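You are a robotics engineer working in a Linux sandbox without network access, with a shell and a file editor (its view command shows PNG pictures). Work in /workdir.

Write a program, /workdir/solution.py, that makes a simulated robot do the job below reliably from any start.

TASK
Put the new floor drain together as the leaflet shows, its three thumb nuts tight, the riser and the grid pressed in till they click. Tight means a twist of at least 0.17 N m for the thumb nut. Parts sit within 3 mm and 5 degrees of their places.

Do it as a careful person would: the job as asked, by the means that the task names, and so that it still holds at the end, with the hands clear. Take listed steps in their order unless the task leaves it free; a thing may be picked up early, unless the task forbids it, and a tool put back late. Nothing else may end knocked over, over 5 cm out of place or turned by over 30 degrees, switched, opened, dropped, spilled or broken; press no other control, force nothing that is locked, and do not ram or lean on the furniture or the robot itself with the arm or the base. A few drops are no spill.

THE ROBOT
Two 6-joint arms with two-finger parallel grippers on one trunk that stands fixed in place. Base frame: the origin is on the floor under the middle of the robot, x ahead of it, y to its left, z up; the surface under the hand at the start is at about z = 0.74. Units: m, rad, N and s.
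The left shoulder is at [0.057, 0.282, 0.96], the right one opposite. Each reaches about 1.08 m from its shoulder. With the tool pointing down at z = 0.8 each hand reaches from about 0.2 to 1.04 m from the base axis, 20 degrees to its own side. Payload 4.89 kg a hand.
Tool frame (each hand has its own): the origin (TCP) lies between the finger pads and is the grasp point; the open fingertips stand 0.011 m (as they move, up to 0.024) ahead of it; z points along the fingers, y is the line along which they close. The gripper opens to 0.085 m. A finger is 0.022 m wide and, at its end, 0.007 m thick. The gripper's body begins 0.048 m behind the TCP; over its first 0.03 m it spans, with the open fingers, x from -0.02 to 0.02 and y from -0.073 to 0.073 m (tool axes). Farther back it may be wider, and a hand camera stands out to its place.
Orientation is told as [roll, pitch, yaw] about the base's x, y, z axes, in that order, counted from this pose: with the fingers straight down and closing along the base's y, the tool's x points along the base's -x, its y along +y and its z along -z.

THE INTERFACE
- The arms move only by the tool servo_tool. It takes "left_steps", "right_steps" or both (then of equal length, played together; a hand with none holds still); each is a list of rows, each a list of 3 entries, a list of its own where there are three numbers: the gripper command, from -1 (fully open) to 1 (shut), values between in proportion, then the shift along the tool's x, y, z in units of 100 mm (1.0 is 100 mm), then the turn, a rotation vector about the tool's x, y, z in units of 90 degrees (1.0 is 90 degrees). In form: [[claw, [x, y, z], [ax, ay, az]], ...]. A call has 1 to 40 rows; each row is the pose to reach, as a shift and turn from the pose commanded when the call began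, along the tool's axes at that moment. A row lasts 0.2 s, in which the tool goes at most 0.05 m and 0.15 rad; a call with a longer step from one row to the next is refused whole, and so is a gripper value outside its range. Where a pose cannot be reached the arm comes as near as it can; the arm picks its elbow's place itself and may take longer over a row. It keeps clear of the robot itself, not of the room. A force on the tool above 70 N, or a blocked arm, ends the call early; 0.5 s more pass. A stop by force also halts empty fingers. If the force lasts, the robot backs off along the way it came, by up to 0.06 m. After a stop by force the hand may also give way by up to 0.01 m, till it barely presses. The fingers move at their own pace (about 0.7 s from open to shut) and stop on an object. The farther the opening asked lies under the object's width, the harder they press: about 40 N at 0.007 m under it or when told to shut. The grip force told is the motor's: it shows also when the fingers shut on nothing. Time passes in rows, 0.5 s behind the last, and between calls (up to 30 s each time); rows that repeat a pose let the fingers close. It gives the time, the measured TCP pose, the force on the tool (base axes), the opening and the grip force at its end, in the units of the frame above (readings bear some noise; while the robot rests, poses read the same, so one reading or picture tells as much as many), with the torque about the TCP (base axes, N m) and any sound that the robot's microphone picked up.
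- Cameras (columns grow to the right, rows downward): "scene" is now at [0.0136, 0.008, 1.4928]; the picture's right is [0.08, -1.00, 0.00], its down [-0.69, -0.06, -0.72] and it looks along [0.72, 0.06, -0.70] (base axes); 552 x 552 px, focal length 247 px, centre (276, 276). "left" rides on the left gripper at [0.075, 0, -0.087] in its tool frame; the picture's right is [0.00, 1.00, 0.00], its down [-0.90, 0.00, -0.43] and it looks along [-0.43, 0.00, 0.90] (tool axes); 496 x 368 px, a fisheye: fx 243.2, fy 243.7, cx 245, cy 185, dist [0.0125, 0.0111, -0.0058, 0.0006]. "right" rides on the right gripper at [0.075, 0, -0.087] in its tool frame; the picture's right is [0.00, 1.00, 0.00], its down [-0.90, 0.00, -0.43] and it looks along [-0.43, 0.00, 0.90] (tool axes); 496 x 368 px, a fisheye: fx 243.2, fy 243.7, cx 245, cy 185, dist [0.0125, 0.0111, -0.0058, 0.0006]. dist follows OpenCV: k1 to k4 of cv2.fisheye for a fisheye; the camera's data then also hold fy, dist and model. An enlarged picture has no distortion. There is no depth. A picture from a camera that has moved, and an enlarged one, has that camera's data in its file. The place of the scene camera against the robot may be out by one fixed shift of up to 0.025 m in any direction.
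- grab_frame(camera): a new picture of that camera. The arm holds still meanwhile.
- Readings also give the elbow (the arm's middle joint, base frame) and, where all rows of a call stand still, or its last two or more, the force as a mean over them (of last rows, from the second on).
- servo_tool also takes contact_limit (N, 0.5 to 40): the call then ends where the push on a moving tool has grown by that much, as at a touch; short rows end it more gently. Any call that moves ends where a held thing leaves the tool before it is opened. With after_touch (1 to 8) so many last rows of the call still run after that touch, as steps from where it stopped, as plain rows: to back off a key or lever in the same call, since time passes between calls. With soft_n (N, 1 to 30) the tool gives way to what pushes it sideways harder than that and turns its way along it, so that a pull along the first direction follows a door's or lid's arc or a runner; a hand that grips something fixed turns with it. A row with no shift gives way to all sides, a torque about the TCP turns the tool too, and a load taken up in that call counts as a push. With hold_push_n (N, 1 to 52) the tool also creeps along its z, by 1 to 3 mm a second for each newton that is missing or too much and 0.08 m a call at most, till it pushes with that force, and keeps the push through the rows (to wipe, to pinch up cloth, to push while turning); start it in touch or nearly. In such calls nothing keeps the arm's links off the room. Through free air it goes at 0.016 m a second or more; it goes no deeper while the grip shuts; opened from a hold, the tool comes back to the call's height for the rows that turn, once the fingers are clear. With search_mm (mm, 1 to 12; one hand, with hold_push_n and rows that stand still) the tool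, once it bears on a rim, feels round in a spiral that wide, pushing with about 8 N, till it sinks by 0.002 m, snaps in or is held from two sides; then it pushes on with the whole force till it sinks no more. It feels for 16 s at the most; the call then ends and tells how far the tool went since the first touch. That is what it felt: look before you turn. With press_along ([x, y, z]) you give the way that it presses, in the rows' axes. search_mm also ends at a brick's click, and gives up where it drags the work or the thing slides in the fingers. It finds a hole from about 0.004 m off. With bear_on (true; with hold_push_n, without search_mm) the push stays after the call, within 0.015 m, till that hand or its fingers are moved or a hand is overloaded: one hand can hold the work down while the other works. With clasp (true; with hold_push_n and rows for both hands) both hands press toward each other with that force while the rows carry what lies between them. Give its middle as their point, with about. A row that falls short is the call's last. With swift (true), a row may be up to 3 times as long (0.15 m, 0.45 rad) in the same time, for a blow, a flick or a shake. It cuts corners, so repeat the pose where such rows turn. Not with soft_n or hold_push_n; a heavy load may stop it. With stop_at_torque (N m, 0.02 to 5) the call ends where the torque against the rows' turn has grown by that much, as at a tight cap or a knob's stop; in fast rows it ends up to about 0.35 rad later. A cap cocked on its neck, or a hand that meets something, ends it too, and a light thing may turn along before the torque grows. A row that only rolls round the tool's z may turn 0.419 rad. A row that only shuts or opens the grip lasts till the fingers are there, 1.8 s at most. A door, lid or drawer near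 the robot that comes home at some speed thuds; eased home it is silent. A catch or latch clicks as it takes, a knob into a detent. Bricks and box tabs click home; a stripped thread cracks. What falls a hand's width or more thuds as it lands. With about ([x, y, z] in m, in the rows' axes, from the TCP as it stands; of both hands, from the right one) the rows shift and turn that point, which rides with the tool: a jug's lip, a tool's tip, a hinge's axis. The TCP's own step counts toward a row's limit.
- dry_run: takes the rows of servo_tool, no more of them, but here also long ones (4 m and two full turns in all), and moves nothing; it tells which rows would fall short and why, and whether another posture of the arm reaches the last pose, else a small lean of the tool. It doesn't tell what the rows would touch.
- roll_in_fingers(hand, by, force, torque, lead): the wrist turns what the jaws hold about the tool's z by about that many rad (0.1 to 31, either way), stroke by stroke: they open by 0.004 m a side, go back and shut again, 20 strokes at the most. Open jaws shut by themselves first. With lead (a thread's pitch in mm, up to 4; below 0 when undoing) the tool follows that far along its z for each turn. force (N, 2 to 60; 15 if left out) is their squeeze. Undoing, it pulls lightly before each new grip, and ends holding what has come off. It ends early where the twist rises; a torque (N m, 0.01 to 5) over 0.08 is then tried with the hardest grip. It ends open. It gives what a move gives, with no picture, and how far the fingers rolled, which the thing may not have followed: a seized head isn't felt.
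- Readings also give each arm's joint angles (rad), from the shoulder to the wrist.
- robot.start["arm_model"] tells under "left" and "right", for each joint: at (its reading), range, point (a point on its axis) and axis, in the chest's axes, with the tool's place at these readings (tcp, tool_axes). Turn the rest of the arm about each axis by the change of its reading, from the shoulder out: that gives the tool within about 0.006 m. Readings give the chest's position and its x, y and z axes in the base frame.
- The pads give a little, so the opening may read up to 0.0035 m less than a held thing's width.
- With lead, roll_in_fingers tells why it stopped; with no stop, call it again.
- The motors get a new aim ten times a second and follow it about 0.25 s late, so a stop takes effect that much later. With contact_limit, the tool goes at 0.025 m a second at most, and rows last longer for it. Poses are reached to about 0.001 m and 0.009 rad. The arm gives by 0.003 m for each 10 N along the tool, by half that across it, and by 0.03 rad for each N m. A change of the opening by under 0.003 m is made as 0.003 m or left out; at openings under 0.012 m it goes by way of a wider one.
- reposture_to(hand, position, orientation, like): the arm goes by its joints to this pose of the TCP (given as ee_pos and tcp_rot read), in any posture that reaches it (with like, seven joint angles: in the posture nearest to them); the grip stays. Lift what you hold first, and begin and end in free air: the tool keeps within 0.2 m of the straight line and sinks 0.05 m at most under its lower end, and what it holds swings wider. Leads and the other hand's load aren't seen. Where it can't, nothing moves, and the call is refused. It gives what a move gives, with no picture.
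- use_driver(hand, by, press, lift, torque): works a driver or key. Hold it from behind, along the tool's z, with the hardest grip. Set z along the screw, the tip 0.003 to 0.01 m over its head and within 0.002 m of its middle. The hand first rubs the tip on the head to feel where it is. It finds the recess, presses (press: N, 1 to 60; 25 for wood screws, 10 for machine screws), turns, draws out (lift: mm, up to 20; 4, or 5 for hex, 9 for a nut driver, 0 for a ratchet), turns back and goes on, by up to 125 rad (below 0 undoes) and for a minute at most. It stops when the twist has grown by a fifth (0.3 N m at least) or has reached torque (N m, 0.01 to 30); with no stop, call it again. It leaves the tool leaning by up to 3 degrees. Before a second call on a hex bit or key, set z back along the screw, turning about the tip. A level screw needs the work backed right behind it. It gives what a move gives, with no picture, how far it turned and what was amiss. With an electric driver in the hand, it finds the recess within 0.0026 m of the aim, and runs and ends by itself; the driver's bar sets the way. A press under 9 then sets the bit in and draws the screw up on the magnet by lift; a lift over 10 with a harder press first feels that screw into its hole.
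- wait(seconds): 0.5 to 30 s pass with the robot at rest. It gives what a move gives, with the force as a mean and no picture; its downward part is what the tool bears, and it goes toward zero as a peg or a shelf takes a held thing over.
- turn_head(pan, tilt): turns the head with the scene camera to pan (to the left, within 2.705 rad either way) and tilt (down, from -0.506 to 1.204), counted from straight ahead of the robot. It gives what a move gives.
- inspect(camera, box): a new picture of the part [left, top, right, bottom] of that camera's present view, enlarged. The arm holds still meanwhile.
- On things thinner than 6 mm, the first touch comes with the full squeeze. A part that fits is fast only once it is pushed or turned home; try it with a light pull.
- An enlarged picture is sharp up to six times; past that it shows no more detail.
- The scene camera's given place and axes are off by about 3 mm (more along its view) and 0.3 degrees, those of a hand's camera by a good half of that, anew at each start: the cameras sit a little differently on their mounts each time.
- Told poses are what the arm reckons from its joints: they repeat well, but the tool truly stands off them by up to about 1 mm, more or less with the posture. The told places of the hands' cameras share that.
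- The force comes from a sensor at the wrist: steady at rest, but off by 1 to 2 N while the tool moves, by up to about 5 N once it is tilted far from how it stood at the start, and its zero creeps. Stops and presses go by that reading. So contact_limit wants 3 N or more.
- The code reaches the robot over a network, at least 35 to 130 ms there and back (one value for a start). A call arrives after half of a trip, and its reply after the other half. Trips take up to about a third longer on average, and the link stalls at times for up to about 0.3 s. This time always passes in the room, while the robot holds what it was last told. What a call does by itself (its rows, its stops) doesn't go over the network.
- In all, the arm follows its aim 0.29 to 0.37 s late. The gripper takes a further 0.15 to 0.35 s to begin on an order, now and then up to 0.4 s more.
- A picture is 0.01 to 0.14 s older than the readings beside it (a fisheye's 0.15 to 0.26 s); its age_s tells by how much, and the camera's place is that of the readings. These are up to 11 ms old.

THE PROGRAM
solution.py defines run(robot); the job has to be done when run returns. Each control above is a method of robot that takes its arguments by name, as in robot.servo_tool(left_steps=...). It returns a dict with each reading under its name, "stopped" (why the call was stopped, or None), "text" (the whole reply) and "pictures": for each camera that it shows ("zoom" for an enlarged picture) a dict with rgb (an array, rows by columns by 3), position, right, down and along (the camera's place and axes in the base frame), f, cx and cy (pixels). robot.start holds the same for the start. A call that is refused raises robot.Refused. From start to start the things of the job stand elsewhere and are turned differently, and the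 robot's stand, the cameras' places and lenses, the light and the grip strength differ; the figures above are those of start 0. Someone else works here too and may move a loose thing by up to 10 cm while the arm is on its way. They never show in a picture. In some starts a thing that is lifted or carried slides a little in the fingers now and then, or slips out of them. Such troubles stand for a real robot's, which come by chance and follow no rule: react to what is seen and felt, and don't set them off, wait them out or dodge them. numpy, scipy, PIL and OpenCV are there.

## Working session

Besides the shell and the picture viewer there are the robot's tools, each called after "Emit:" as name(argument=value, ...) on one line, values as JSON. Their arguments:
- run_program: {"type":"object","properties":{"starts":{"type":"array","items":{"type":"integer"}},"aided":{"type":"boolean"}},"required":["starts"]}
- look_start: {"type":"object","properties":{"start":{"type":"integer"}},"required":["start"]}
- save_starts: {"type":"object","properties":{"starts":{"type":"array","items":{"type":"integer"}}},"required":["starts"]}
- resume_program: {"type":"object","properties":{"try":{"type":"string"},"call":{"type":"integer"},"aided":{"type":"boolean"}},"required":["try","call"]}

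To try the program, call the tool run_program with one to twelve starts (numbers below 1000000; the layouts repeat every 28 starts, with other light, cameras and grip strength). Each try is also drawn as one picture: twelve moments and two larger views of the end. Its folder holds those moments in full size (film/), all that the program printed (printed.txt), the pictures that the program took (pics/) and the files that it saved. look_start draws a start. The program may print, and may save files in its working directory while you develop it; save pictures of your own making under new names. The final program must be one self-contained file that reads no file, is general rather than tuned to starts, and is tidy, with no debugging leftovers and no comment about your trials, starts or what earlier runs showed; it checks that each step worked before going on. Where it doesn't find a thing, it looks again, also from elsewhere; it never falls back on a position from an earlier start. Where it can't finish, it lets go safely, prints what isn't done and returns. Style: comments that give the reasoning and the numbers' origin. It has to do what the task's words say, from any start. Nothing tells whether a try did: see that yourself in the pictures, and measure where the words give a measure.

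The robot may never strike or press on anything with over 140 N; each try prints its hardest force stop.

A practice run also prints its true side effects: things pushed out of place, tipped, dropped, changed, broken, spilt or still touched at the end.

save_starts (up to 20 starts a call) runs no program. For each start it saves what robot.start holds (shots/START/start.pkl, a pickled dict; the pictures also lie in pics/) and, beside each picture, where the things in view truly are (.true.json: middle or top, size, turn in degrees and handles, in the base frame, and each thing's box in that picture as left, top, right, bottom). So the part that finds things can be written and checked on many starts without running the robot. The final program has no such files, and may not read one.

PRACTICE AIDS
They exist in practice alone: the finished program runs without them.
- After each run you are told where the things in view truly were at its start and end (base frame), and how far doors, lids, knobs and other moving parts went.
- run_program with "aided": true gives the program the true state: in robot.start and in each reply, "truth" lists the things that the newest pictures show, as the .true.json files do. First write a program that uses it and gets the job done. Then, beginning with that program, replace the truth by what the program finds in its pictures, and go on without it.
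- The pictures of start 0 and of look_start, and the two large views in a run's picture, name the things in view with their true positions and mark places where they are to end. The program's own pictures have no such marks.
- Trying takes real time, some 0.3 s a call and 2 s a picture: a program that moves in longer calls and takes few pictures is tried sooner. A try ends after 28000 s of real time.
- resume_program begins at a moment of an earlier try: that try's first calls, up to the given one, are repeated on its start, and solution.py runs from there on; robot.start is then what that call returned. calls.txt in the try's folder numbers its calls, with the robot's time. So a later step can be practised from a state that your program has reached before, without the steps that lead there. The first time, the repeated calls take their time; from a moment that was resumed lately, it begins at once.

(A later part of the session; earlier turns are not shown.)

```bash
cd /workdir; cat src/p2_vision.py
```

```text
# ---------------------------------------------------------------- Seeing

# How far a fit may stray from the pose it starts at: along x, y, z (m) and about them (rad).
ON_TABLE = (0.01, 0.01, 1e-4, 1e-4, 1e-4, 1e-4)
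LEVEL = (0.01, 0.01, 0.002, 1e-4, 1e-4, 1e-4)
ANY_HEIGHT = (0.01, 0.01, 0.01, 1e-4, 1e-4, 1e-4)
IN_HAND = (0.005, 0.005, 0.005, 0.05, 0.05, 1e-4)
ANY_HEADING = (0.01, 0.01, 0.005, 1e-4, 1e-4, 0.4)
ANY_WAY = (0.01, 0.01, 0.01, 0.4, 0.4, 0.4)
GOOD_FIT = 0.5  # the share of an outline that has to lie on edges; a true fit has 0.6 to 1


def covers(part, pose, eye, points, reach=np.inf):
    """Which rays from the eye through the points meet the part, within reach times their length."""
    start = pose.inward(eye)
    way = pose.inward(points) - start
    rise = np.where(np.abs(way[..., 2]) < 1e-9, 1e-9, way[..., 2])
    nearest = -(way[..., :2] @ start[:2]) / np.maximum((way[..., :2] ** 2).sum(-1), 1e-12)

    def radius(t):
        return np.linalg.norm(start[:2] + t[..., None] * way[..., :2], axis=-1)

    hit = np.zeros(points.shape[:-1], bool)
    for inner, outer, low, high in part.tubes:
        first, last = np.sort([(low - start[2]) / rise, (high - start[2]) / rise], axis=0)
        first, last = np.maximum(first, 0), np.minimum(last, reach)
        hit |= ((first <= last) & (radius(np.clip(nearest, first, last)) <= outer)
                & (np.maximum(radius(first), radius(last)) >= inner))
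    return hit


def outline(part, pose, eye):
    """Points of the part's silhouette, with the directions out of it and along it."""
    angles = around(120)
    circles = [(r, h) for inner, outer, low, high in part.tubes for r in (inner, outer) if r
               for h in np.linspace(low, high, 2 + int((high - low) / 0.005))]
    points = pose.outward(np.vstack([r * heading(angles) + h * UP for r, h in circles]))
    along = np.tile(heading(angles + np.pi / 2), (len(circles), 1)) @ pose.R.T
    across = unit(np.cross(points - eye, along))
    before, behind = (covers(part, pose, eye, points + s * across) for s in (-5e-5, 5e-5))
    edge = before != behind
    out = across * np.where(before, 1, -1)[:, None]
    if part is NUT:  # brass that faces down mirrors what it stands on, and shows no colour
        edge &= out[:, 2] > -0.12
    return points[edge], out[edge], along[edge]


class Camera:
    """Where things fall in a hand camera's picture, and what stands before them."""

    def __init__(self, lens, place, tool, opening, screens):
        self.lens, self.place, self.tool, self.opening = lens, place, tool, opening
        self.eye = place.p
        self.screens = list(screens)  # parts that may hide something, with their poses

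    def pixels(self, points):
        lens = self.lens
        x, y, z = np.moveaxis(self.place.inward(points), -1, 0)
        if lens.get('model') == 'fisheye':
            off_axis = np.maximum(np.hypot(x, y), 1e-9)
            angle = np.arctan2(off_axis, z)
            scale = angle * np.polyval([*lens['dist'][::-1], 1], angle ** 2) / off_axis
        else:
            scale = 1 / np.maximum(z, 1e-6)
        return lens['cx'] + lens['f'] * x * scale, lens['cy'] + lens.get('fy', lens['f']) * y * scale

    def shows(self, points):
        """Which points are in the picture, and hidden neither by the hand nor by a screen."""
        u, v = self.pixels(points)
        rows, columns = self.lens['rgb'].shape[:2]
        shown = (u > 2) & (u < columns - 2) & (v > 2) & (v < rows - 2)
        shown &= unit(points - self.eye) @ self.place.z > 0.5  # the fisheye is black past 60 degrees
        # Each ray is tested where it crosses five slices of the gripper, which has 2 mm to spare.
        eye, ends, tip = self.tool.inward(self.eye), self.tool.inward(points), fingertip(self.opening)
        for x in (0.02, 0.012, 0.004, -0.004, -0.012):
            share = (eye[0] - x) / np.maximum(eye[0] - ends[..., 0], 1e-6)
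            side = np.abs(eye[1] + share * (ends[..., 1] - eye[1])) - self.opening / 2
            back = tip - (eye[2] + share * (ends[..., 2] - eye[2]))
            finger = (x < 0.02) & (back > -0.002) & (side > -0.002) & (side < np.where(back < 0.016, 0.010, 0.017))
            knuckle = ((back > 0.036) & (side < np.minimum(back - 0.012, 0.075 - self.opening / 2))
                       & ((side > -0.002 - (back - 0.036) * self.opening / 0.1) | (back > tip + 0.045)))
            shown &= ~((share < 1.02) & (finger | knuckle))
        for part, pose in self.screens:
            shown &= ~covers(part, pose, self.eye, points, 0.99)
        return shown


class View(Camera):
    """A picture, and the measurements that can be made in it."""

    def __init__(self, picture, white, offset, tool, opening, screens=()):
        axes = np.transpose([picture['right'], picture['down'], picture['along']])
        super().__init__(picture, Pose(picture['position'] + tool.R @ offset, axes), tool, opening, screens)
        # In logarithms against the table's colour, the light's strength and cast drop out.
        colours = cv2.GaussianBlur(picture['rgb'].astype(np.float32), (0, 0), 0.7)
        self.logs = np.log(colours / np.float32(white) + 0.02)
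        self.light = self.logs.mean(2)
        self.tint = self.logs[..., [0, 2]] - self.logs[..., [1]]
        self.glare = np.clip((colours[..., :2].min(2) - 240) / 12, 0, 1)
        self.likenesses = {}

    def sample(self, image, points):
        u, v = (np.float32(c - 0.5).reshape(len(points), -1) for c in self.pixels(points))
        values = cv2.remap(image, u, v, cv2.INTER_LINEAR, borderMode=cv2.BORDER_REPLICATE)
        return values.reshape(points.shape[:-1] + image.shape[2:])

    def span(self, length, height=0.0):
        """About how many pixels a length covers at this height over the table."""
        return length * self.lens['f'] / (self.eye[2] - TABLE - height)

    def disc(self, width, height=0.0):
        return cv2.getStructuringElement(cv2.MORPH_ELLIPSE, (int(self.span(width, height)) | 1,) * 2)

    def likeness(self, part):
        """An image that is near 1 where the picture has the part's colour and near 0 on the table."""
        if part not in self.likenesses:
            tint = np.float32(part.tint)
            size = np.linalg.norm(tint)
            if part.shade:
                like = self.light / np.float32(part.shade)
            elif part is HOLES:  # dark spots in something cream
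                disc = self.disc(0.014, GRID.seat)
                like = np.clip(2 * cv2.morphologyEx(self.light, cv2.MORPH_BLACKHAT, disc) - 0.4, 0, 1)
                like *= cv2.morphologyEx(self.likeness(GRID), cv2.MORPH_CLOSE, disc).clip(0, 1)
            elif size > 0.2:
                like = np.clip(1 - np.linalg.norm(self.tint - tint, axis=2) / size, 0, 1)
                if part is CUP:  # it casts its colour on the dark walls of the pot
                    like *= np.clip((self.light + 2) / 0.6, 0, 1)
                if part is NUT and self.glare.mean() < 0.25:  # a lamp's image bleaches the brass
                    like = np.maximum(like, self.glare)
            else:  # cream: a little warm and bright, and not the fringe of something much warmer
                warmth = self.tint @ tint / size ** 2
                pale = np.clip((4 - cv2.dilate(warmth, np.ones((5, 5)))) / 1.5, 0, 1)
                like = np.clip(warmth, 0, 1.2) * pale * np.clip(2 * (self.light + 1.3), 0, 1)
            self.likenesses[part] = like
        return self.likenesses[part]

    def evidence(self, part):
        """The likeness for a blind search: without what is known to have the same colour."""
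        like = self.likeness(part)
        if part is SEAL:  # a dark line, not the dark pot or the fingers
            like = 2 * cv2.morphologyEx(like, cv2.MORPH_TOPHAT, self.disc(0.02))
            like -= np.clip(np.linalg.norm(self.tint, axis=2) / 0.2 - 1, 0, 2)
        if part is HOLES:
            like = 2.5 * cv2.GaussianBlur(like, (0, 0), self.span(0.003, GRID.seat))
        like = np.clip(like, 0, 1)
        masks = [other.rims(pose) for other, pose in self.screens
                 if other is ROD or (other.tint == part.tint and part is not HOLES)]
        masks += [pose.outward(0.046 * heading(around(24)) + POT.height * UP)
                  for other, pose in self.screens if other is POT and part is SEAL]
        for mask in masks:
            cv2.fillConvexPoly(like, cv2.convexHull(np.int32(np.transpose(self.pixels(mask)).clip(-5000, 5000))), 0.2)
        like[[0, -1]] = like[:, [0, -1]] = 0.2
        return cv2.GaussianBlur(like, (0, 0), self.span(0.002))

    def edges(self, part, pose, search):
        """Looks for the part's edges near its outline.

        Returns a row for each point in sight, and the count of those that are not. A row holds how the
        point moves outward with the pose (six numbers), how far out the edge lies, how clear that is
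        (0 to 1), how far it was looked for, and the size of a pixel there.
        """
        pixel = np.linalg.norm(pose.p - self.eye) / self.lens['f']
        width = max(search, 4 * pixel)
        points, out, along = outline(part, pose, self.eye)
        shown = self.shows(points + 3 * pixel * out) & self.shows(points - pixel * out)
        if part is CUP:  # deep in the pot, it is too dark to show its colour
            shown &= self.sample(self.light, points - 0.0015 * out) > -1.5
        if not shown.any():
            return np.zeros((0, 10)), len(shown)
        points, out, along = points[shown], out[shown], along[shown]
        offsets, gap = np.linspace(-1.5 * width, 1.5 * width, 61, retstep=True)
        lines = points[:, None] + offsets[:, None] * out[:, None]
        profile = np.mean([self.sample(self.likeness(part), lines + s * pixel * along[:, None]) for s in range(-2, 3)], 0)
        blur = max(pixel, width / 12) / gap
        drop = -3 * blur * gaussian_filter1d(profile, blur, order=1, mode='nearest')
        if part.shade and pixel < 0.0007:
            # A grey part may be lighter than its own shadow: close up, sharpness counts more than sign.
            sharp = drop - gaussian_filter1d(drop, 4 * blur, mode='nearest')
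            drop = 2.5 * np.maximum(sharp, -0.6 * sharp)
        best = np.argmax(drop * np.exp(-0.5 * (offsets / width) ** 2), 1).clip(1, 59)
        before, peak, after = (drop[np.arange(len(best)), best + k] for k in (-1, 0, 1))
        between = (before - after) / np.minimum(2 * (before - 2 * peak + after), -1e-9)
        return np.column_stack([out, np.cross(points - pose.p, out), offsets[best] + gap * between.clip(-1, 1),
                                np.clip(peak / 0.4, 0, 1), np.tile([width, pixel], (len(best), 1))]), np.sum(~shown)

    def is_grey(self, part, pose):
        """Whether the picture is without colour where a grey part would be."""
        wall = pose.outward(part.grips[0].radius * heading(around(36)) + part.face[2] * UP)
        shown = self.shows(wall)
        grey = np.linalg.norm(self.sample(self.tint, wall) - part.tint, axis=1) < 0.25
        return np.sum(grey & shown) >= 0.7 * np.sum(shown)

    def find(self, part, middle, reach):
        """Places at the middle's height and within reach of it where the part seems to stand upright."""
        inner, outer, height = part.face
        cell = 0.003 if reach > 0.3 else 0.002
        span = np.arange(-reach - outer - 0.01, reach + outer + 0.01, cell)
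        grid = middle + np.dstack([*np.meshgrid(span, span), np.full((len(span),) * 2, height)])
        like = self.likeness(part)
        if part.shade:
            like = like - np.clip(np.linalg.norm(self.tint, axis=2) / 0.2 - 1, 0, 1)
        shown = np.float32(self.shows(grid))
        like = self.sample(like, grid) * shown
        # On this map from above, the part's face has to stand out from a 9 mm band round it.
        half = int((outer + 0.009) / cell)
        radius = np.hypot(*np.mgrid[-half:half + 1, -half:half + 1]) * cell
        means, enough = [], apart(grid, middle) < reach
        for zone in ((radius >= inner) & (radius < outer), (radius > outer) & (radius <= half * cell)):
            kernel = np.float32(zone / zone.sum())
            share = cv2.filter2D(shown, -1, kernel)
            means.append(cv2.filter2D(like, -1, kernel) / np.maximum(share, 1e-3))
            enough &= share > 0.4
        score = (means[0] - means[1]) * enough
        places = []
        while len(places) < 8 and score.max() > 0.25:
            peak = grid[np.unravel_index(score.argmax(), score.shape)]
            places.append(Pose(peak - height * UP))
            score[apart(grid, peak) < 0.018] = 0
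        return places

    def pin_strength(self, tops, pose, radius, length):
        """How clearly a round pin or hole, along the pose's z, shows with its top at each place."""
        side = unit(np.cross(tops - self.eye, pose.z))[:, None]
        depths = np.arange(0.002, length, 0.002)[:, None]
        rim = np.broadcast_to(heading(around(16)) @ pose.R.T, (len(tops), 16, 3))
        out = np.hstack([rim, *(np.repeat(s * side, len(depths), 1) for s in (1, -1))])
        points = tops[:, None] + radius * out - np.vstack([np.zeros((16, 1)), depths, depths]) * pose.z
        step = self.sample(self.logs, points + 0.0005 * out) - self.sample(self.logs, points - 0.0005 * out)
        return np.mean(np.tanh(np.linalg.norm(step, axis=2) / 0.4) * self.shows(points), 1)

    def align_pins(self, pose, pins, within=np.pi / 3):
        """The pose, turned till pins or holes show at its stud places, and how clearly they do.

        Each pin is the angle of its stud place, the height of its top, its radius and its length.
        """
        angles = np.arange(-within, within, 0.0035)
        strength = sum(self.pin_strength(pose.outward(STUD_CIRCLE * heading(angles + stud) + top * UP), pose, *size)
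                       for stud, top, *size in pins)
        strength = gaussian_filter1d(strength, 1.5, mode='nearest')
        return pose.spun(angles[strength.argmax()]), strength.max() - np.median(strength)

    def align_holes(self, ring):
        """The clamp ring's pose, turned till its stud places lie on its 7 mm holes."""
        return self.align_pins(ring, [(stud, RING.height, 0.0035, 0) for stud in STUDS])[0]

    def align_bars(self, grid):
        """The grid's pose, turned till its x runs along a bar."""
        span = np.arange(-0.035, 0.035, 0.0005)
        x, y = np.meshgrid(span, span)
        points = grid.outward(np.dstack([x, y, np.full_like(x, 0.0048)]))
        slope_y, slope_x = np.gradient(cv2.GaussianBlur(self.sample(self.light, points), (0, 0), 1))
        slope = (slope_x + 1j * slope_y)[(np.abs(np.hypot(x, y) - 0.028) < 0.006) & self.shows(points)]
        # The bars' edges face four ways, which add up once their angles are taken four times.
        return grid.spun(np.angle(np.sum(slope ** 4 / (np.abs(slope) ** 2 + 1e-9))) / 4)

    def align(self, part, pose):
        """The pose, turned the right way round if that matters for the part."""
        return self.align_holes(pose) if part is RING else self.align_bars(pose) if part is GRID else pose

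    def outlet_edges(self, pot, covering):
        """How sharp an edge there is (0 to 1) at each point in sight of the outlet's outline; shadows have none."""
        points, out, _ = outline(OUTLET, pot * OUTLET_PLACE, self.eye)
        camera = Camera(self.lens, self.place, self.tool, self.opening, covering)
        shown = camera.shows(points + 0.002 * out) & camera.shows(points - 0.002 * out)
        light = self.sample(self.light, points[:, None] + np.linspace(-0.004, 0.004, 17)[:, None] * out[:, None])[shown]
        sharp = 2 * (light[:, 3:-1] - light[:, 1:-3]) - (light[:, 4:] - light[:, :-4])
        return np.minimum(np.abs(sharp).max(1) / 0.25, 1)


def fit(views, part, pose, spread, search=0.008):
    """Moves the pose till the part's outline lies on its edges; returns it and the share that does."""
    prior, moved = 1 / np.array(spread) ** 2, np.zeros(6)
    for narrowing in (1, 1, 0.5, 0.25, 0.12, 0):
        rows, hidden = zip(*(view.edges(part, pose, search * narrowing) for view in views))
        rows, hidden = np.vstack(rows), sum(hidden)
        if len(rows) < max(12, 0.25 * hidden):
            return pose, 0.0
        slope, (found, trust, width, pixel) = rows[:, :6], rows[:, 6:].T
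        step = np.zeros(6)
        for share in (1, 0.5, 0.3, 0.2, 0.15, 0.15):  # edges that disagree with the rest lose their weight
            scale = np.maximum(share * width, pixel)
            weight = trust / (1 + ((found - slope @ step) / scale) ** 2) ** 2 / (3 * scale) ** 2
            step = np.linalg.solve(slope.T * weight @ slope + np.diag(prior), slope.T @ (weight * found) - prior * moved)
        moved += step
        pose = Pose(pose.p + step[:3], turn(step[3:]) @ pose.R)
    if part in (POT, SEAL) and not all(view.is_grey(part, pose) for view in views):
        return pose, 0.0
    agree = np.sum(trust * (np.abs(found - slope @ step) < np.maximum(1.5 * pixel, 0.0005)))
    return pose, agree / (len(rows) + 0.25 * hidden)


def search(views, part, middle, reach):
    """Poses, any way up, that lay the part's body on its colour and a halo round it off that; the best first.

    6000 random poses through places of the right colour are scored, and the best 120 climb by
    ever smaller random steps. The seed is fixed, so the same pictures give the same answer.
    """
    random = np.random.default_rng(0)
    count = 24 if part in (SEAL, RING, HOLES) else 12
    body = np.vstack([max(outer - 0.003, (inner + outer) / 2) * heading(around(count) + share)
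                      + (low + share * (high - low) - part.height / 2) * UP
                      for inner, outer, low, high in part.tubes for share in (0.25, 0.75)])
    halo = np.vstack([radius * heading(around(count)) + ((low + high) / 2 - part.height / 2) * UP
                      for inner, outer, low, high in part.tubes
                      for radius in (outer + 0.006, inner - 0.006)[:1 + (part in (SEAL, RING))]])
    if part is HOLES:
        body, halo = (np.vstack([inner * heading(around(count)), outer * heading(around(count) + np.pi / count)])
                      for inner, outer in ((0.022, 0.031), (0.006, 0.042)))
    maps = [view.evidence(part) for view in views]
    solids = tubes_of([screen for screen in views[0].screens if screen[0] is POT])

    def support(points):
        return np.mean([view.sample(evidence, points) for view, evidence in zip(views, maps)], 0)

    def score(places, turns):
        points, beside = (places[:, None] + probes @ turns.as_matrix().transpose(0, 2, 1) for probes in (body, halo))
        sunk = np.minimum(gaps(points, solids).min(1), 0)
        return support(points).mean(1) - 0.6 * support(beside).mean(1) + 80 * sunk

    seeds = [*middle[:2], TABLE] + random.uniform((-reach, -reach, 0), (reach, reach, 0.14), (600, 200, 3))
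    seeds = seeds.reshape(-1, 3)[np.argsort(-support(seeds), axis=None)[:300 if reach > 0.3 else 3000]]
    turns = Rotation.from_rotvec(unit(random.normal(size=(6000, 3))) * random.uniform(0, np.pi, (6000, 1)))
    places = random.choice(seeds, 6000) - turns.apply(random.choice(body, 6000))
    best = np.argsort(-score(places, turns))[:120]
    places, turns = places[best], turns[best]
    for size in np.geomspace(0.4, 0.03, 14):
        tries = np.repeat(np.arange(120), 16)
        steps = size * random.normal(size=(len(tries), 6)) * (np.arange(len(tries)) % 16 > 0)[:, None]
        places, turns = places[tries] + 0.4 * part.radius * steps[:, :3], Rotation.from_rotvec(steps[:, 3:]) * turns[tries]
        scores = score(places, turns).reshape(120, 16)
        best = scores.argmax(1) + 16 * np.arange(120)
        places, turns = places[best], turns[best]
    poses = []
    for k in np.argsort(-scores.max(1)):
        pose = Pose(places[k], turns[int(k)].as_matrix())
        known = any(np.linalg.norm(pose.p - other.p) < 0.01 and abs(pose.z @ other.z) > 0.95 for other in poses)
        if scores[k].max() > 0.15 and not known:
            poses.append(pose)
    return [pose + -part.height / 2 * pose.z for pose in poses]


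def flipped(part, pose):
    """The pose with the part's ends exchanged."""
    return pose * Pose(part.height * UP, np.diag([1.0, -1.0, -1.0]))


def discern(views, part, pose):
    """The pose of a part that lies near the given one, any way up, and the quality of its fit."""
    solids = tubes_of([screen for screen in views[0].screens if screen[0] not in (STUD, CUP)])

    def attempt(start, spread, bonus=0.0):
        """A fit and its merit: a part neither sinks into something nor floats, though it may lie on a rest."""
        found, quality = fit(views, part, start, spread, 0.005)
        gap = gaps(part.rims(found), solids).min()
        if part in (SIEVE, GRID) and found.z[2] > 0:  # flat as they are, they seldom turn over in a fall
            bonus += 0.05
        doubt = np.interp(gap, (-0.05, -0.001, 0.001, 0.004, REST.height + 0.002, 0.1), (4, 0, 0, 0.15, 0.15, 2))
        return quality + bonus - doubt, found, quality

    def resting(near):
        """Outlines tell little of a stubby part's tilt, so those in which it lies still are preferred."""
        middle, bottom = part.middle(near), max(part.rims(near)[:, 2].min(), TABLE)
        for tilt in part.tilts:
            for yaw in around(8 if 0 < tilt < np.pi else 1):
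                start = Pose((0, 0, 0), turn(tilt * heading(yaw)))
                start += [*(middle - part.middle(start))[:2], bottom - part.rims(start)[:, 2].min()]
                yield attempt(start, ANY_HEADING, 0.08)

    if part is GRID:
        for start in search(views, HOLES, part.middle(pose), 0.08)[:1]:
            found, quality = fit(views, GRID_ON_RISER, start if start.z[2] > 0 else flipped(HOLES, start), ANY_WAY, 0.004)
            if quality > 0.6 and part.middle(found)[2] > TABLE + GRID.seat:
                return found, quality
    starts = search(views, part, part.middle(pose), 0.08)[:6]
    starts += [flipped(part, start) for start in starts if part not in (CUP, SEAL, RING)]
    tries = sorted((attempt(start, ANY_WAY) for start in [pose, *starts]), key=itemgetter(0), reverse=True)
    pivot = Pose(np.average([(low + high) / 2 for _, _, low, high in part.tubes],
                            weights=[outer ** 2 * (high - low) for _, outer, low, high in part.tubes]) * UP)
    for k, kick in zip(cycle(range(min(len(tries), 4))), np.random.default_rng(0).normal(size=(64, 6))):
        if tries[0][2] < 0.75:  # a fit may have caught only some of the edges, so the best four are shaken
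            start = tries[k][1] * pivot * Pose(0.003 * kick[:3], turn(0.3 * kick[3:])) * pivot.inverse()
            tries[k] = max(tries[k], attempt(start, ANY_WAY), key=itemgetter(0))
            tries.sort(key=itemgetter(0), reverse=True)
    _, found, quality = max([tries[0], *resting(tries[0][1])], key=itemgetter(0))
    if found.z[2] < 0 and part in (CUP, SEAL, RING):  # their outlines are the same either way up
        found = flipped(part, found)
    if part is CUP:
        # Its inside is dark, about -1.3, and its underside as bright as the table. Where neither end
        # shows, it is taken to lie as it was laid down.
        end = found.outward(0.018 * heading(around(24)) + CUP.height * UP)
        closed = np.median([view.sample(view.light, end) for view in views]) > -0.5
        if closed if found.tilt < 1.1 else found.z @ pose.z < 0:
            found = flipped(part, found)
    return found, quality


def leaflet_face(across, up):
    """Points of the leaflet's front, from the middle of its foot: it leans back by 20 degrees."""
    return np.stack(np.broadcast_arrays(up * np.sin(0.35), across, up * np.cos(0.35)), -1).reshape(-1, 3)


def find_leaflet(views):
    """Where the leaflet, a tent card with a front of 0.42 by 0.28 m, stands; None if it isn't seen."""
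    across, up = np.linspace(-0.19, 0.19, 9), np.linspace(0.03, 0.25, 5)
    inside, outside = (np.vstack([leaflet_face(across, s), leaflet_face(0.21 - s, up), leaflet_face(s - 0.21, up)])
                       for s in (0.012, -0.012))
    feet = np.stack(np.meshgrid(np.arange(0.75, 1.3, 0.012), np.arange(-0.45, 0.45, 0.012), TABLE), -1).reshape(-1, 1, 3)
    brights = [cv2.GaussianBlur(view.likeness(GRID) + view.light, (0, 0), 1.5) for view in views]
    best, leaflet = 0.1, None
    for yaw in np.arange(-0.5, 0.51, 0.05):  # its paper is brighter and warmer than what is round it
        on, off = (feet + points @ turn(yaw * UP).T for points in (inside, outside))
        score = np.mean([np.clip(view.sample(bright, on) - view.sample(bright, off), -0.6, 0.6)
                         * view.shows(on) * view.shows(off) for view, bright in zip(views, brights)], (0, 2))
        if score.max() > best:
            best, leaflet = score.max(), Pose(feet[score.argmax(), 0], turn(yaw * UP))
    return leaflet
```

```bash
cd /workdir; cat src/p3_arm.py
```

```text
# ---------------------------------------------------------------- The arms

class Mishap(Exception):
    """A step went wrong; it is begun again after a fresh look."""


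@dataclass(eq=False)
class Thing:
    """A part that isn't fitted yet."""
    part: Part
    pose: Pose
    sure: bool = True  # False once it may have fallen or toppled, till it is measured again
    misses: list = field(default_factory=list)  # the poses of the tool in which taking it has failed


HAND_DOWN = np.diag([-1.0, 1.0, -1.0])
OPEN = 0.085
STRETCH = 0.808  # shoulder to wrist, 9 mm short of the straight arm in arm_model
TWIST = 2.75     # how far the hand is turned to either side of the arm's plane, inside the joint's range


def hand_axes(yaw, lean=np.zeros(3)):
    """Fingers down, turned by yaw about the vertical, then leant by a level rotation vector."""
    return turn(lean) @ turn(yaw * UP) @ HAND_DOWN


class Link:
    """Calls the robot's controls, keeps the latest readings and counts the clicks that were heard."""

    def __init__(self, robot):
        self.robot, self.readings, self.clicks = robot, dict(robot.start), 0

    def __call__(self, control, **arguments):
        try:
            reply = getattr(self.robot, control)(**arguments)
        except self.robot.Refused as refusal:
            raise Mishap(f'{control} was refused: {refusal}') from None
        self.readings.update(reply)
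        self.clicks += any(word in str(reply.get('heard')) for word in ('snap', 'click'))
        return reply


class Arm:
    """One arm with its gripper and camera. The link lengths in here are those of arm_model."""

    def __init__(self, link, name, side):
        self.link, self.name, self.side = link, name, side
        self.base = np.array([0.06, 0.42 * side, 0.96])  # on the first joint's axis, at the second's height
        self.home = Pose([0.55, 0.42 * side, 1.0], hand_axes(0))  # where it waits, out of the other's way
        self.claw = -1.0
        self.load = self.grip = self.hold = None  # the thing in the fingers, how it's held, its pose in the tool
        self.lens = link.readings['pictures'][name]
        axes = np.transpose([self.lens[axis] for axis in ('right', 'down', 'along')])
        self.mount = self.tool.inverse() * Pose(self.lens['position'], axes)
        self.offset = np.zeros(3)  # how far the camera sits off its told place, in the tool's axes
        self.white = None

    def read(self, what):
        return np.array(self.link.readings[f'{self.name}_{what}'])

    @property
    def tool(self):
        return Pose(self.read('ee_pos'), Rotation.from_euler('xyz', self.read('tcp_rot')).as_matrix() @ HAND_DOWN)

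    @property
    def opening(self):
        return float(self.read('width'))

    def wrist(self, tool):
        """The azimuth of the arm's plane and the middle of the first wrist joint."""
        way = tool.p - 0.2422 * tool.z - self.base
        azimuth = np.arctan2(way[1], way[0]) + self.side * np.arcsin(min(0.134 / np.hypot(*way[:2]), 1))
        return azimuth, self.base + way - 0.0998 * unit(np.cross(tool.z, heading(azimuth + np.pi / 2)))

    def stretch(self, tool):
        azimuth, joint = self.wrist(tool)
        return np.hypot((joint - self.base) @ heading(azimuth), joint[2] - self.base[2])

    def within_reach(self, tool):
        """The pose, drawn toward the robot till the arm reaches it."""
        while self.stretch(tool) > STRETCH and apart(tool.p, self.base) > 0.5:
            tool += -0.003 * heading(self.wrist(tool)[0])
        return tool

    def twist(self, tool):
        """How far the hand is turned out of the arm's plane, its lean aside."""
        return wrap(Pose(tool.p, turn(-tool.lean) @ tool.R @ HAND_DOWN).yaw - self.wrist(tool)[0])

    def yaw(self, tool):
        """The hand's yaw, counted so that it runs on smoothly over the wrist's range."""
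        return self.wrist(tool)[0] + self.twist(tool)

    def upright(self, place, twist=0.0):
        """The tool's pose at the place with the fingers down and the wrist at this twist."""
        return Pose(place, hand_axes(self.wrist(Pose(place, HAND_DOWN))[0] + twist))

    def between(self, start, goal, shares):
        """Poses on the straight way to the goal; the hand turns the way round that the wrist allows."""
        first, last = (np.array([*tool.p, self.yaw(tool), *tool.lean]) for tool in (start, goal))
        return [Pose(step[:3], hand_axes(step[3], step[4:])) for step in first + np.outer(shares, last - first)]

    def balls(self, tool, opening):
        """Balls (x, y, z, radius) that fill hand, camera and wrist; the first 16 are the fingers."""
        tip, half = fingertip(opening), opening / 2
        fingers = [(x * (0.011 - r), y * (half + r), tip - back, r) for x in (1, -1) for y in (1, -1)
                   for back, r in ((0.0035, 0.0035), (0.012, 0.0045), (0.024, 0.0075))]
        fingers += [(0, y * (half + r), tip - back, r) for y in (1, -1) for back, r in ((0.0035, 0.0035), (0.034, 0.009))]
        hand = np.array([*fingers,
                         *[(0, y * (half + 0.014), tip - 0.05, 0.018) for y in (1, -1)],
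                         *[(0, y * (0.032 + half / 2), -0.064, 0.022) for y in (1, -1)],
                         (0.075, 0, -0.087, 0.026), (0.05, 0, -0.11, 0.022),
                         (0, 0, -0.085, 0.041), (0, 0, -0.14, 0.044), (0, 0, -0.19, 0.052), (0, 0, -0.25, 0.057)])
        hand[:, :3] = tool.outward(hand[:, :3])
        azimuth, joint = self.wrist(tool)
        outer = self.side * heading(azimuth + np.pi / 2)
        return np.vstack([hand, *([*(joint + shift * outer), 0.057] for shift in (0, 0.065, 0.13))])

    def undersides(self, tool):
        """Level discs (x, y, z, radius) beneath hand and load."""
        discs = self.balls(tool, self.grip.width if self.load else 0.04)
        discs[:, 2] -= discs[:, 3]
        if self.load:
            x, y, _, radius, bottom = bounds(self.load.part, tool * self.hold)
            discs = np.vstack([discs, [x, y, bottom, radius]])
        return discs

    def row(self, step=Pose((0, 0, 0))):
        return [self.claw, (step.p * 10).tolist(), (Rotation.from_matrix(step.R).as_rotvec() * 2 / np.pi).tolist()]

    def play(self, rows, **options):
        """Runs rows of servo_tool, and checks that the load is still there."""
        reply = self.link('servo_tool', **{f'{self.name}_steps': rows}, **options)
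        if self.load:
            thing = self.load
            thing.pose = self.tool * self.hold
            if self.opening < self.grip.width - 0.005:  # the pads give by 3.5 mm at most
                thing.sure, self.load = False, None
                raise Mishap(f'the {thing.part.name} slipped out of the fingers')
        return reply

    def aim_fingers(self, opening):
        """Sets the opening that the fingers take with the next move."""
        self.claw = float(np.clip(1 - 2 * opening / OPEN, -1, 1))

    def set_fingers(self, opening):
        self.aim_fingers(opening)
        self.play([self.row()])

    def release(self):
        """Lets the load go, by no more than the fingers have room for inside the drain."""
        thing, self.load = self.load, None
        self.set_fingers(self.grip.width + (0.005 if thing.part is CUP else 0.009))

    def move(self, goal, touch=None, settle=0, pace=0.045):
        """Goes straight to the goal, then rests for so many rows; with touch (N) it goes slowly and stops there."""
        for _ in range(4):
            here = self.tool
            angle = abs(self.yaw(goal) - self.yaw(here)) + np.linalg.norm(goal.lean - here.lean)
            count = int(max(np.linalg.norm(goal.p - here.p) / pace, angle / 0.14)) + 1
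            # 21 rows stay under half a turn, past which a rotation vector would wrap round.
            rows = [self.row(here.inverse() * pose)
                    for pose in self.between(here, goal, np.arange(1, min(count, 21) + 1) / count)]
            stopped = self.play(rows + rows[-1:] * settle, **({'contact_limit': touch} if touch else {}))['stopped']
            if stopped and not touch:
                raise Mishap(f'the {self.name} hand was stopped: {stopped}')
            # Just after a push, the pose that rows count from lies up to 1 cm off the measured one.
            if stopped or (count <= 21 and (touch or np.linalg.norm(self.tool.p - goal.p) < 0.006)):
                return
        raise Mishap(f'the {self.name} hand falls short of its goal')

    def roll(self, angle, opening, **options):
        """Sets the fingers, then turns about the tool's z; forward it follows the studs' 1 mm thread."""
        self.aim_fingers(opening)
        count = int(abs(angle) / 0.41) + 1
        return self.play([[self.claw, [0, 0, max(a, 0) / (2 * np.pi) * 0.01], [0, 0, a * 2 / np.pi]]
                          for a in np.linspace(0, angle, count + 1).tolist()], **options)

    def push_down(self, force, **options):
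        self.play([self.row()] * 5, hold_push_n=force, press_along=(-UP @ self.tool.R).tolist(), **options)

    def camera(self, tool, screens=()):
        """What the camera would have in view from this pose of the tool."""
        held = [(self.load.part, tool * self.hold)] if self.load else []
        return Camera(self.lens, tool * self.mount + tool.R @ self.offset, tool, self.opening, [*screens, *held])

    def look(self, part=None, pose=None, screens=(), margin=0.014):
        """A picture: the whole view, or enlarged round a part at a pose."""
        if part is None:
            picture = self.link('grab_frame', camera=self.name)['pictures'][self.name]
        else:
            rim = (part.radius + margin) * heading(around(24))
            u, v = self.camera(self.tool).pixels(pose.outward(np.vstack([rim, rim + part.height * UP])))
            rows, columns = self.lens['rgb'].shape[:2]
            box = [int(np.clip(u.min(), 0, columns - 40)), int(np.clip(v.min(), 0, rows - 40)),
                   int(np.clip(u.max(), 40, columns)), int(np.clip(v.max(), 40, rows))]
            picture = self.link('inspect', camera=self.name, box=box)['pictures']['zoom']
        if self.white is None:  # the first picture is taken high over the table, which fills its middle
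            self.white = np.median(picture['rgb'][60:200, 120:380], (0, 1))
        held = [(self.load.part, self.load.pose)] if self.load and part is not self.load.part else []
        return View(picture, self.white, self.offset, self.tool, self.opening, [*screens, *held])
```

```bash
cd /workdir; cat src/p4_table.py
```

```text
# ---------------------------------------------------------------- Room for the hands

def bounds(part, pose):
    """The upright cylinder round a part: x, y, top, radius, bottom."""
    rims, middle = part.rims(pose), part.middle(pose)
    return (*middle[:2], rims[:, 2].max(), apart(rims, middle).max(), rims[:, 2].min())


def posts_of(placed):
    """Parts with their poses as posts that stand on the table: x, y, top, radius."""
    return np.reshape([bounds(part, pose)[:4] for part, pose in placed], (-1, 4))


def tubes_of(placed):
    """Parts with their poses as tubes: place, axis, inner and outer radius, low, high."""
    return np.reshape([(*pose.p, *pose.z, *tube) for part, pose in placed for tube in part.tubes], (-1, 10))


def distances(points, tubes):
    """How far each point is from the nearest tube; less than zero inside one."""
    way = points[..., None, :] - tubes[:, :3]
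    along = np.sum(way * tubes[:, 3:6], -1)
    out = np.sqrt(np.maximum(np.sum(way ** 2, -1) - along ** 2, 0))
    inner, outer, low, high = tubes[:, 6:].T
    beyond = np.stack([np.maximum(inner - out, out - outer), np.maximum(low - along, along - high)])
    return np.min(np.hypot(*np.maximum(beyond, 0)) + np.minimum(beyond.max(0), 0), -1, initial=1.0)


def gaps(points, tubes):
    """The same, with the table counted in."""
    return np.minimum(distances(points, tubes), points[..., 2] - TABLE)


def clearance(balls, tubes):
    """The least gap between balls and tubes."""
    return np.min(distances(balls[:, :3], tubes) - balls[:, 3])


def headroom(discs, posts, margin=0.012):
    """How far each set of level discs has to rise to pass over the posts."""
    near = apart(discs[..., None, :], posts) < discs[..., 3:] + posts[:, 3] + margin
    return np.max((posts[:, 2] + margin - discs[..., 2:3]) * near, axis=(-1, -2), initial=0)


LEANS = (0, 0.12, 0.2, 0.28, 0.4, 0.5, 0.6, 0.7, 0.8, 0.9, 1.0, 1.1, 1.3, 1.6, 1.9, 2.05, 2.2, 2.5, 2.8, 3.1)
MOST_SLANT = 1.12  # slanted farther, the wrist comes down to the table


def ways_to_hold(part, pose, grip, leans=LEANS):
    """Poses of the tool for a grip, each with its lean against the part's axis."""
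    leans = sorted({sign * lean for lean in leans if lean <= grip.lean for sign in (1, -1)})
    tip = fingertip(grip.width)
    for angle, hand, lean in product(around(24), (1, -1) if grip.radius else (1,), leans):
        axes = turn(grip.cant * heading(angle + np.pi / 2)) @ hand_axes(angle + hand * np.pi / 2, lean * heading(angle))
        end = grip.radius * heading(angle) + grip.height * UP + grip.sink * axes[:, 2]
        if abs(lean) < np.pi / 2:  # leaning, a corner of the 22 mm wide finger comes lowest
            end[2] = max(end[2], grip.floor + 0.011 * abs(np.sin(lean)))
        tool = pose * Pose(end - tip * axes[:, 2], axes)
        if tool.slant < MOST_SLANT:
            corner = tool.p[2] + tip * tool.z[2] - 0.011 * abs(tool.x[2]) - (grip.width / 2 + 0.015) * abs(tool.y[2])
            if corner > TABLE - 0.01:
                yield tool + max(TABLE + 0.0007 - corner, 0) * UP, max(abs(lean), grip.cant)


def burden(arm, tool, opening, tubes, twist=0.0):
    """How unwelcome a pose of the hand is; infinite if it is out of reach or something is in the way.

    The other arm, where it waits, takes up 0.2 m all round.

    The weights put an upright hand first, then room round it, then a bent arm and the wanted twist.
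    """
    stretch = max(arm.stretch(tool), arm.stretch(tool + 0.03 * UP))
    if stretch > STRETCH or tool.slant > MOST_SLANT or abs(arm.twist(tool)) > TWIST:
        return np.inf
    balls = arm.balls(tool, opening)
    heights = balls[:, 2] - balls[:, 3] - TABLE
    gap = min(clearance(balls, tubes), heights[16:].min())
    if gap < 0.0005 or heights.min() < 0 or np.min(apart(balls, arm.home.p * [1, -1, 1]) - balls[:, 3]) < 0.2:
        return np.inf
    return (6 * tool.slant + 0.03 / min(gap + 0.003, 0.028) + 20 * max(stretch - 0.78, 0)
            + 0.2 * abs(arm.twist(tool) - twist))
```

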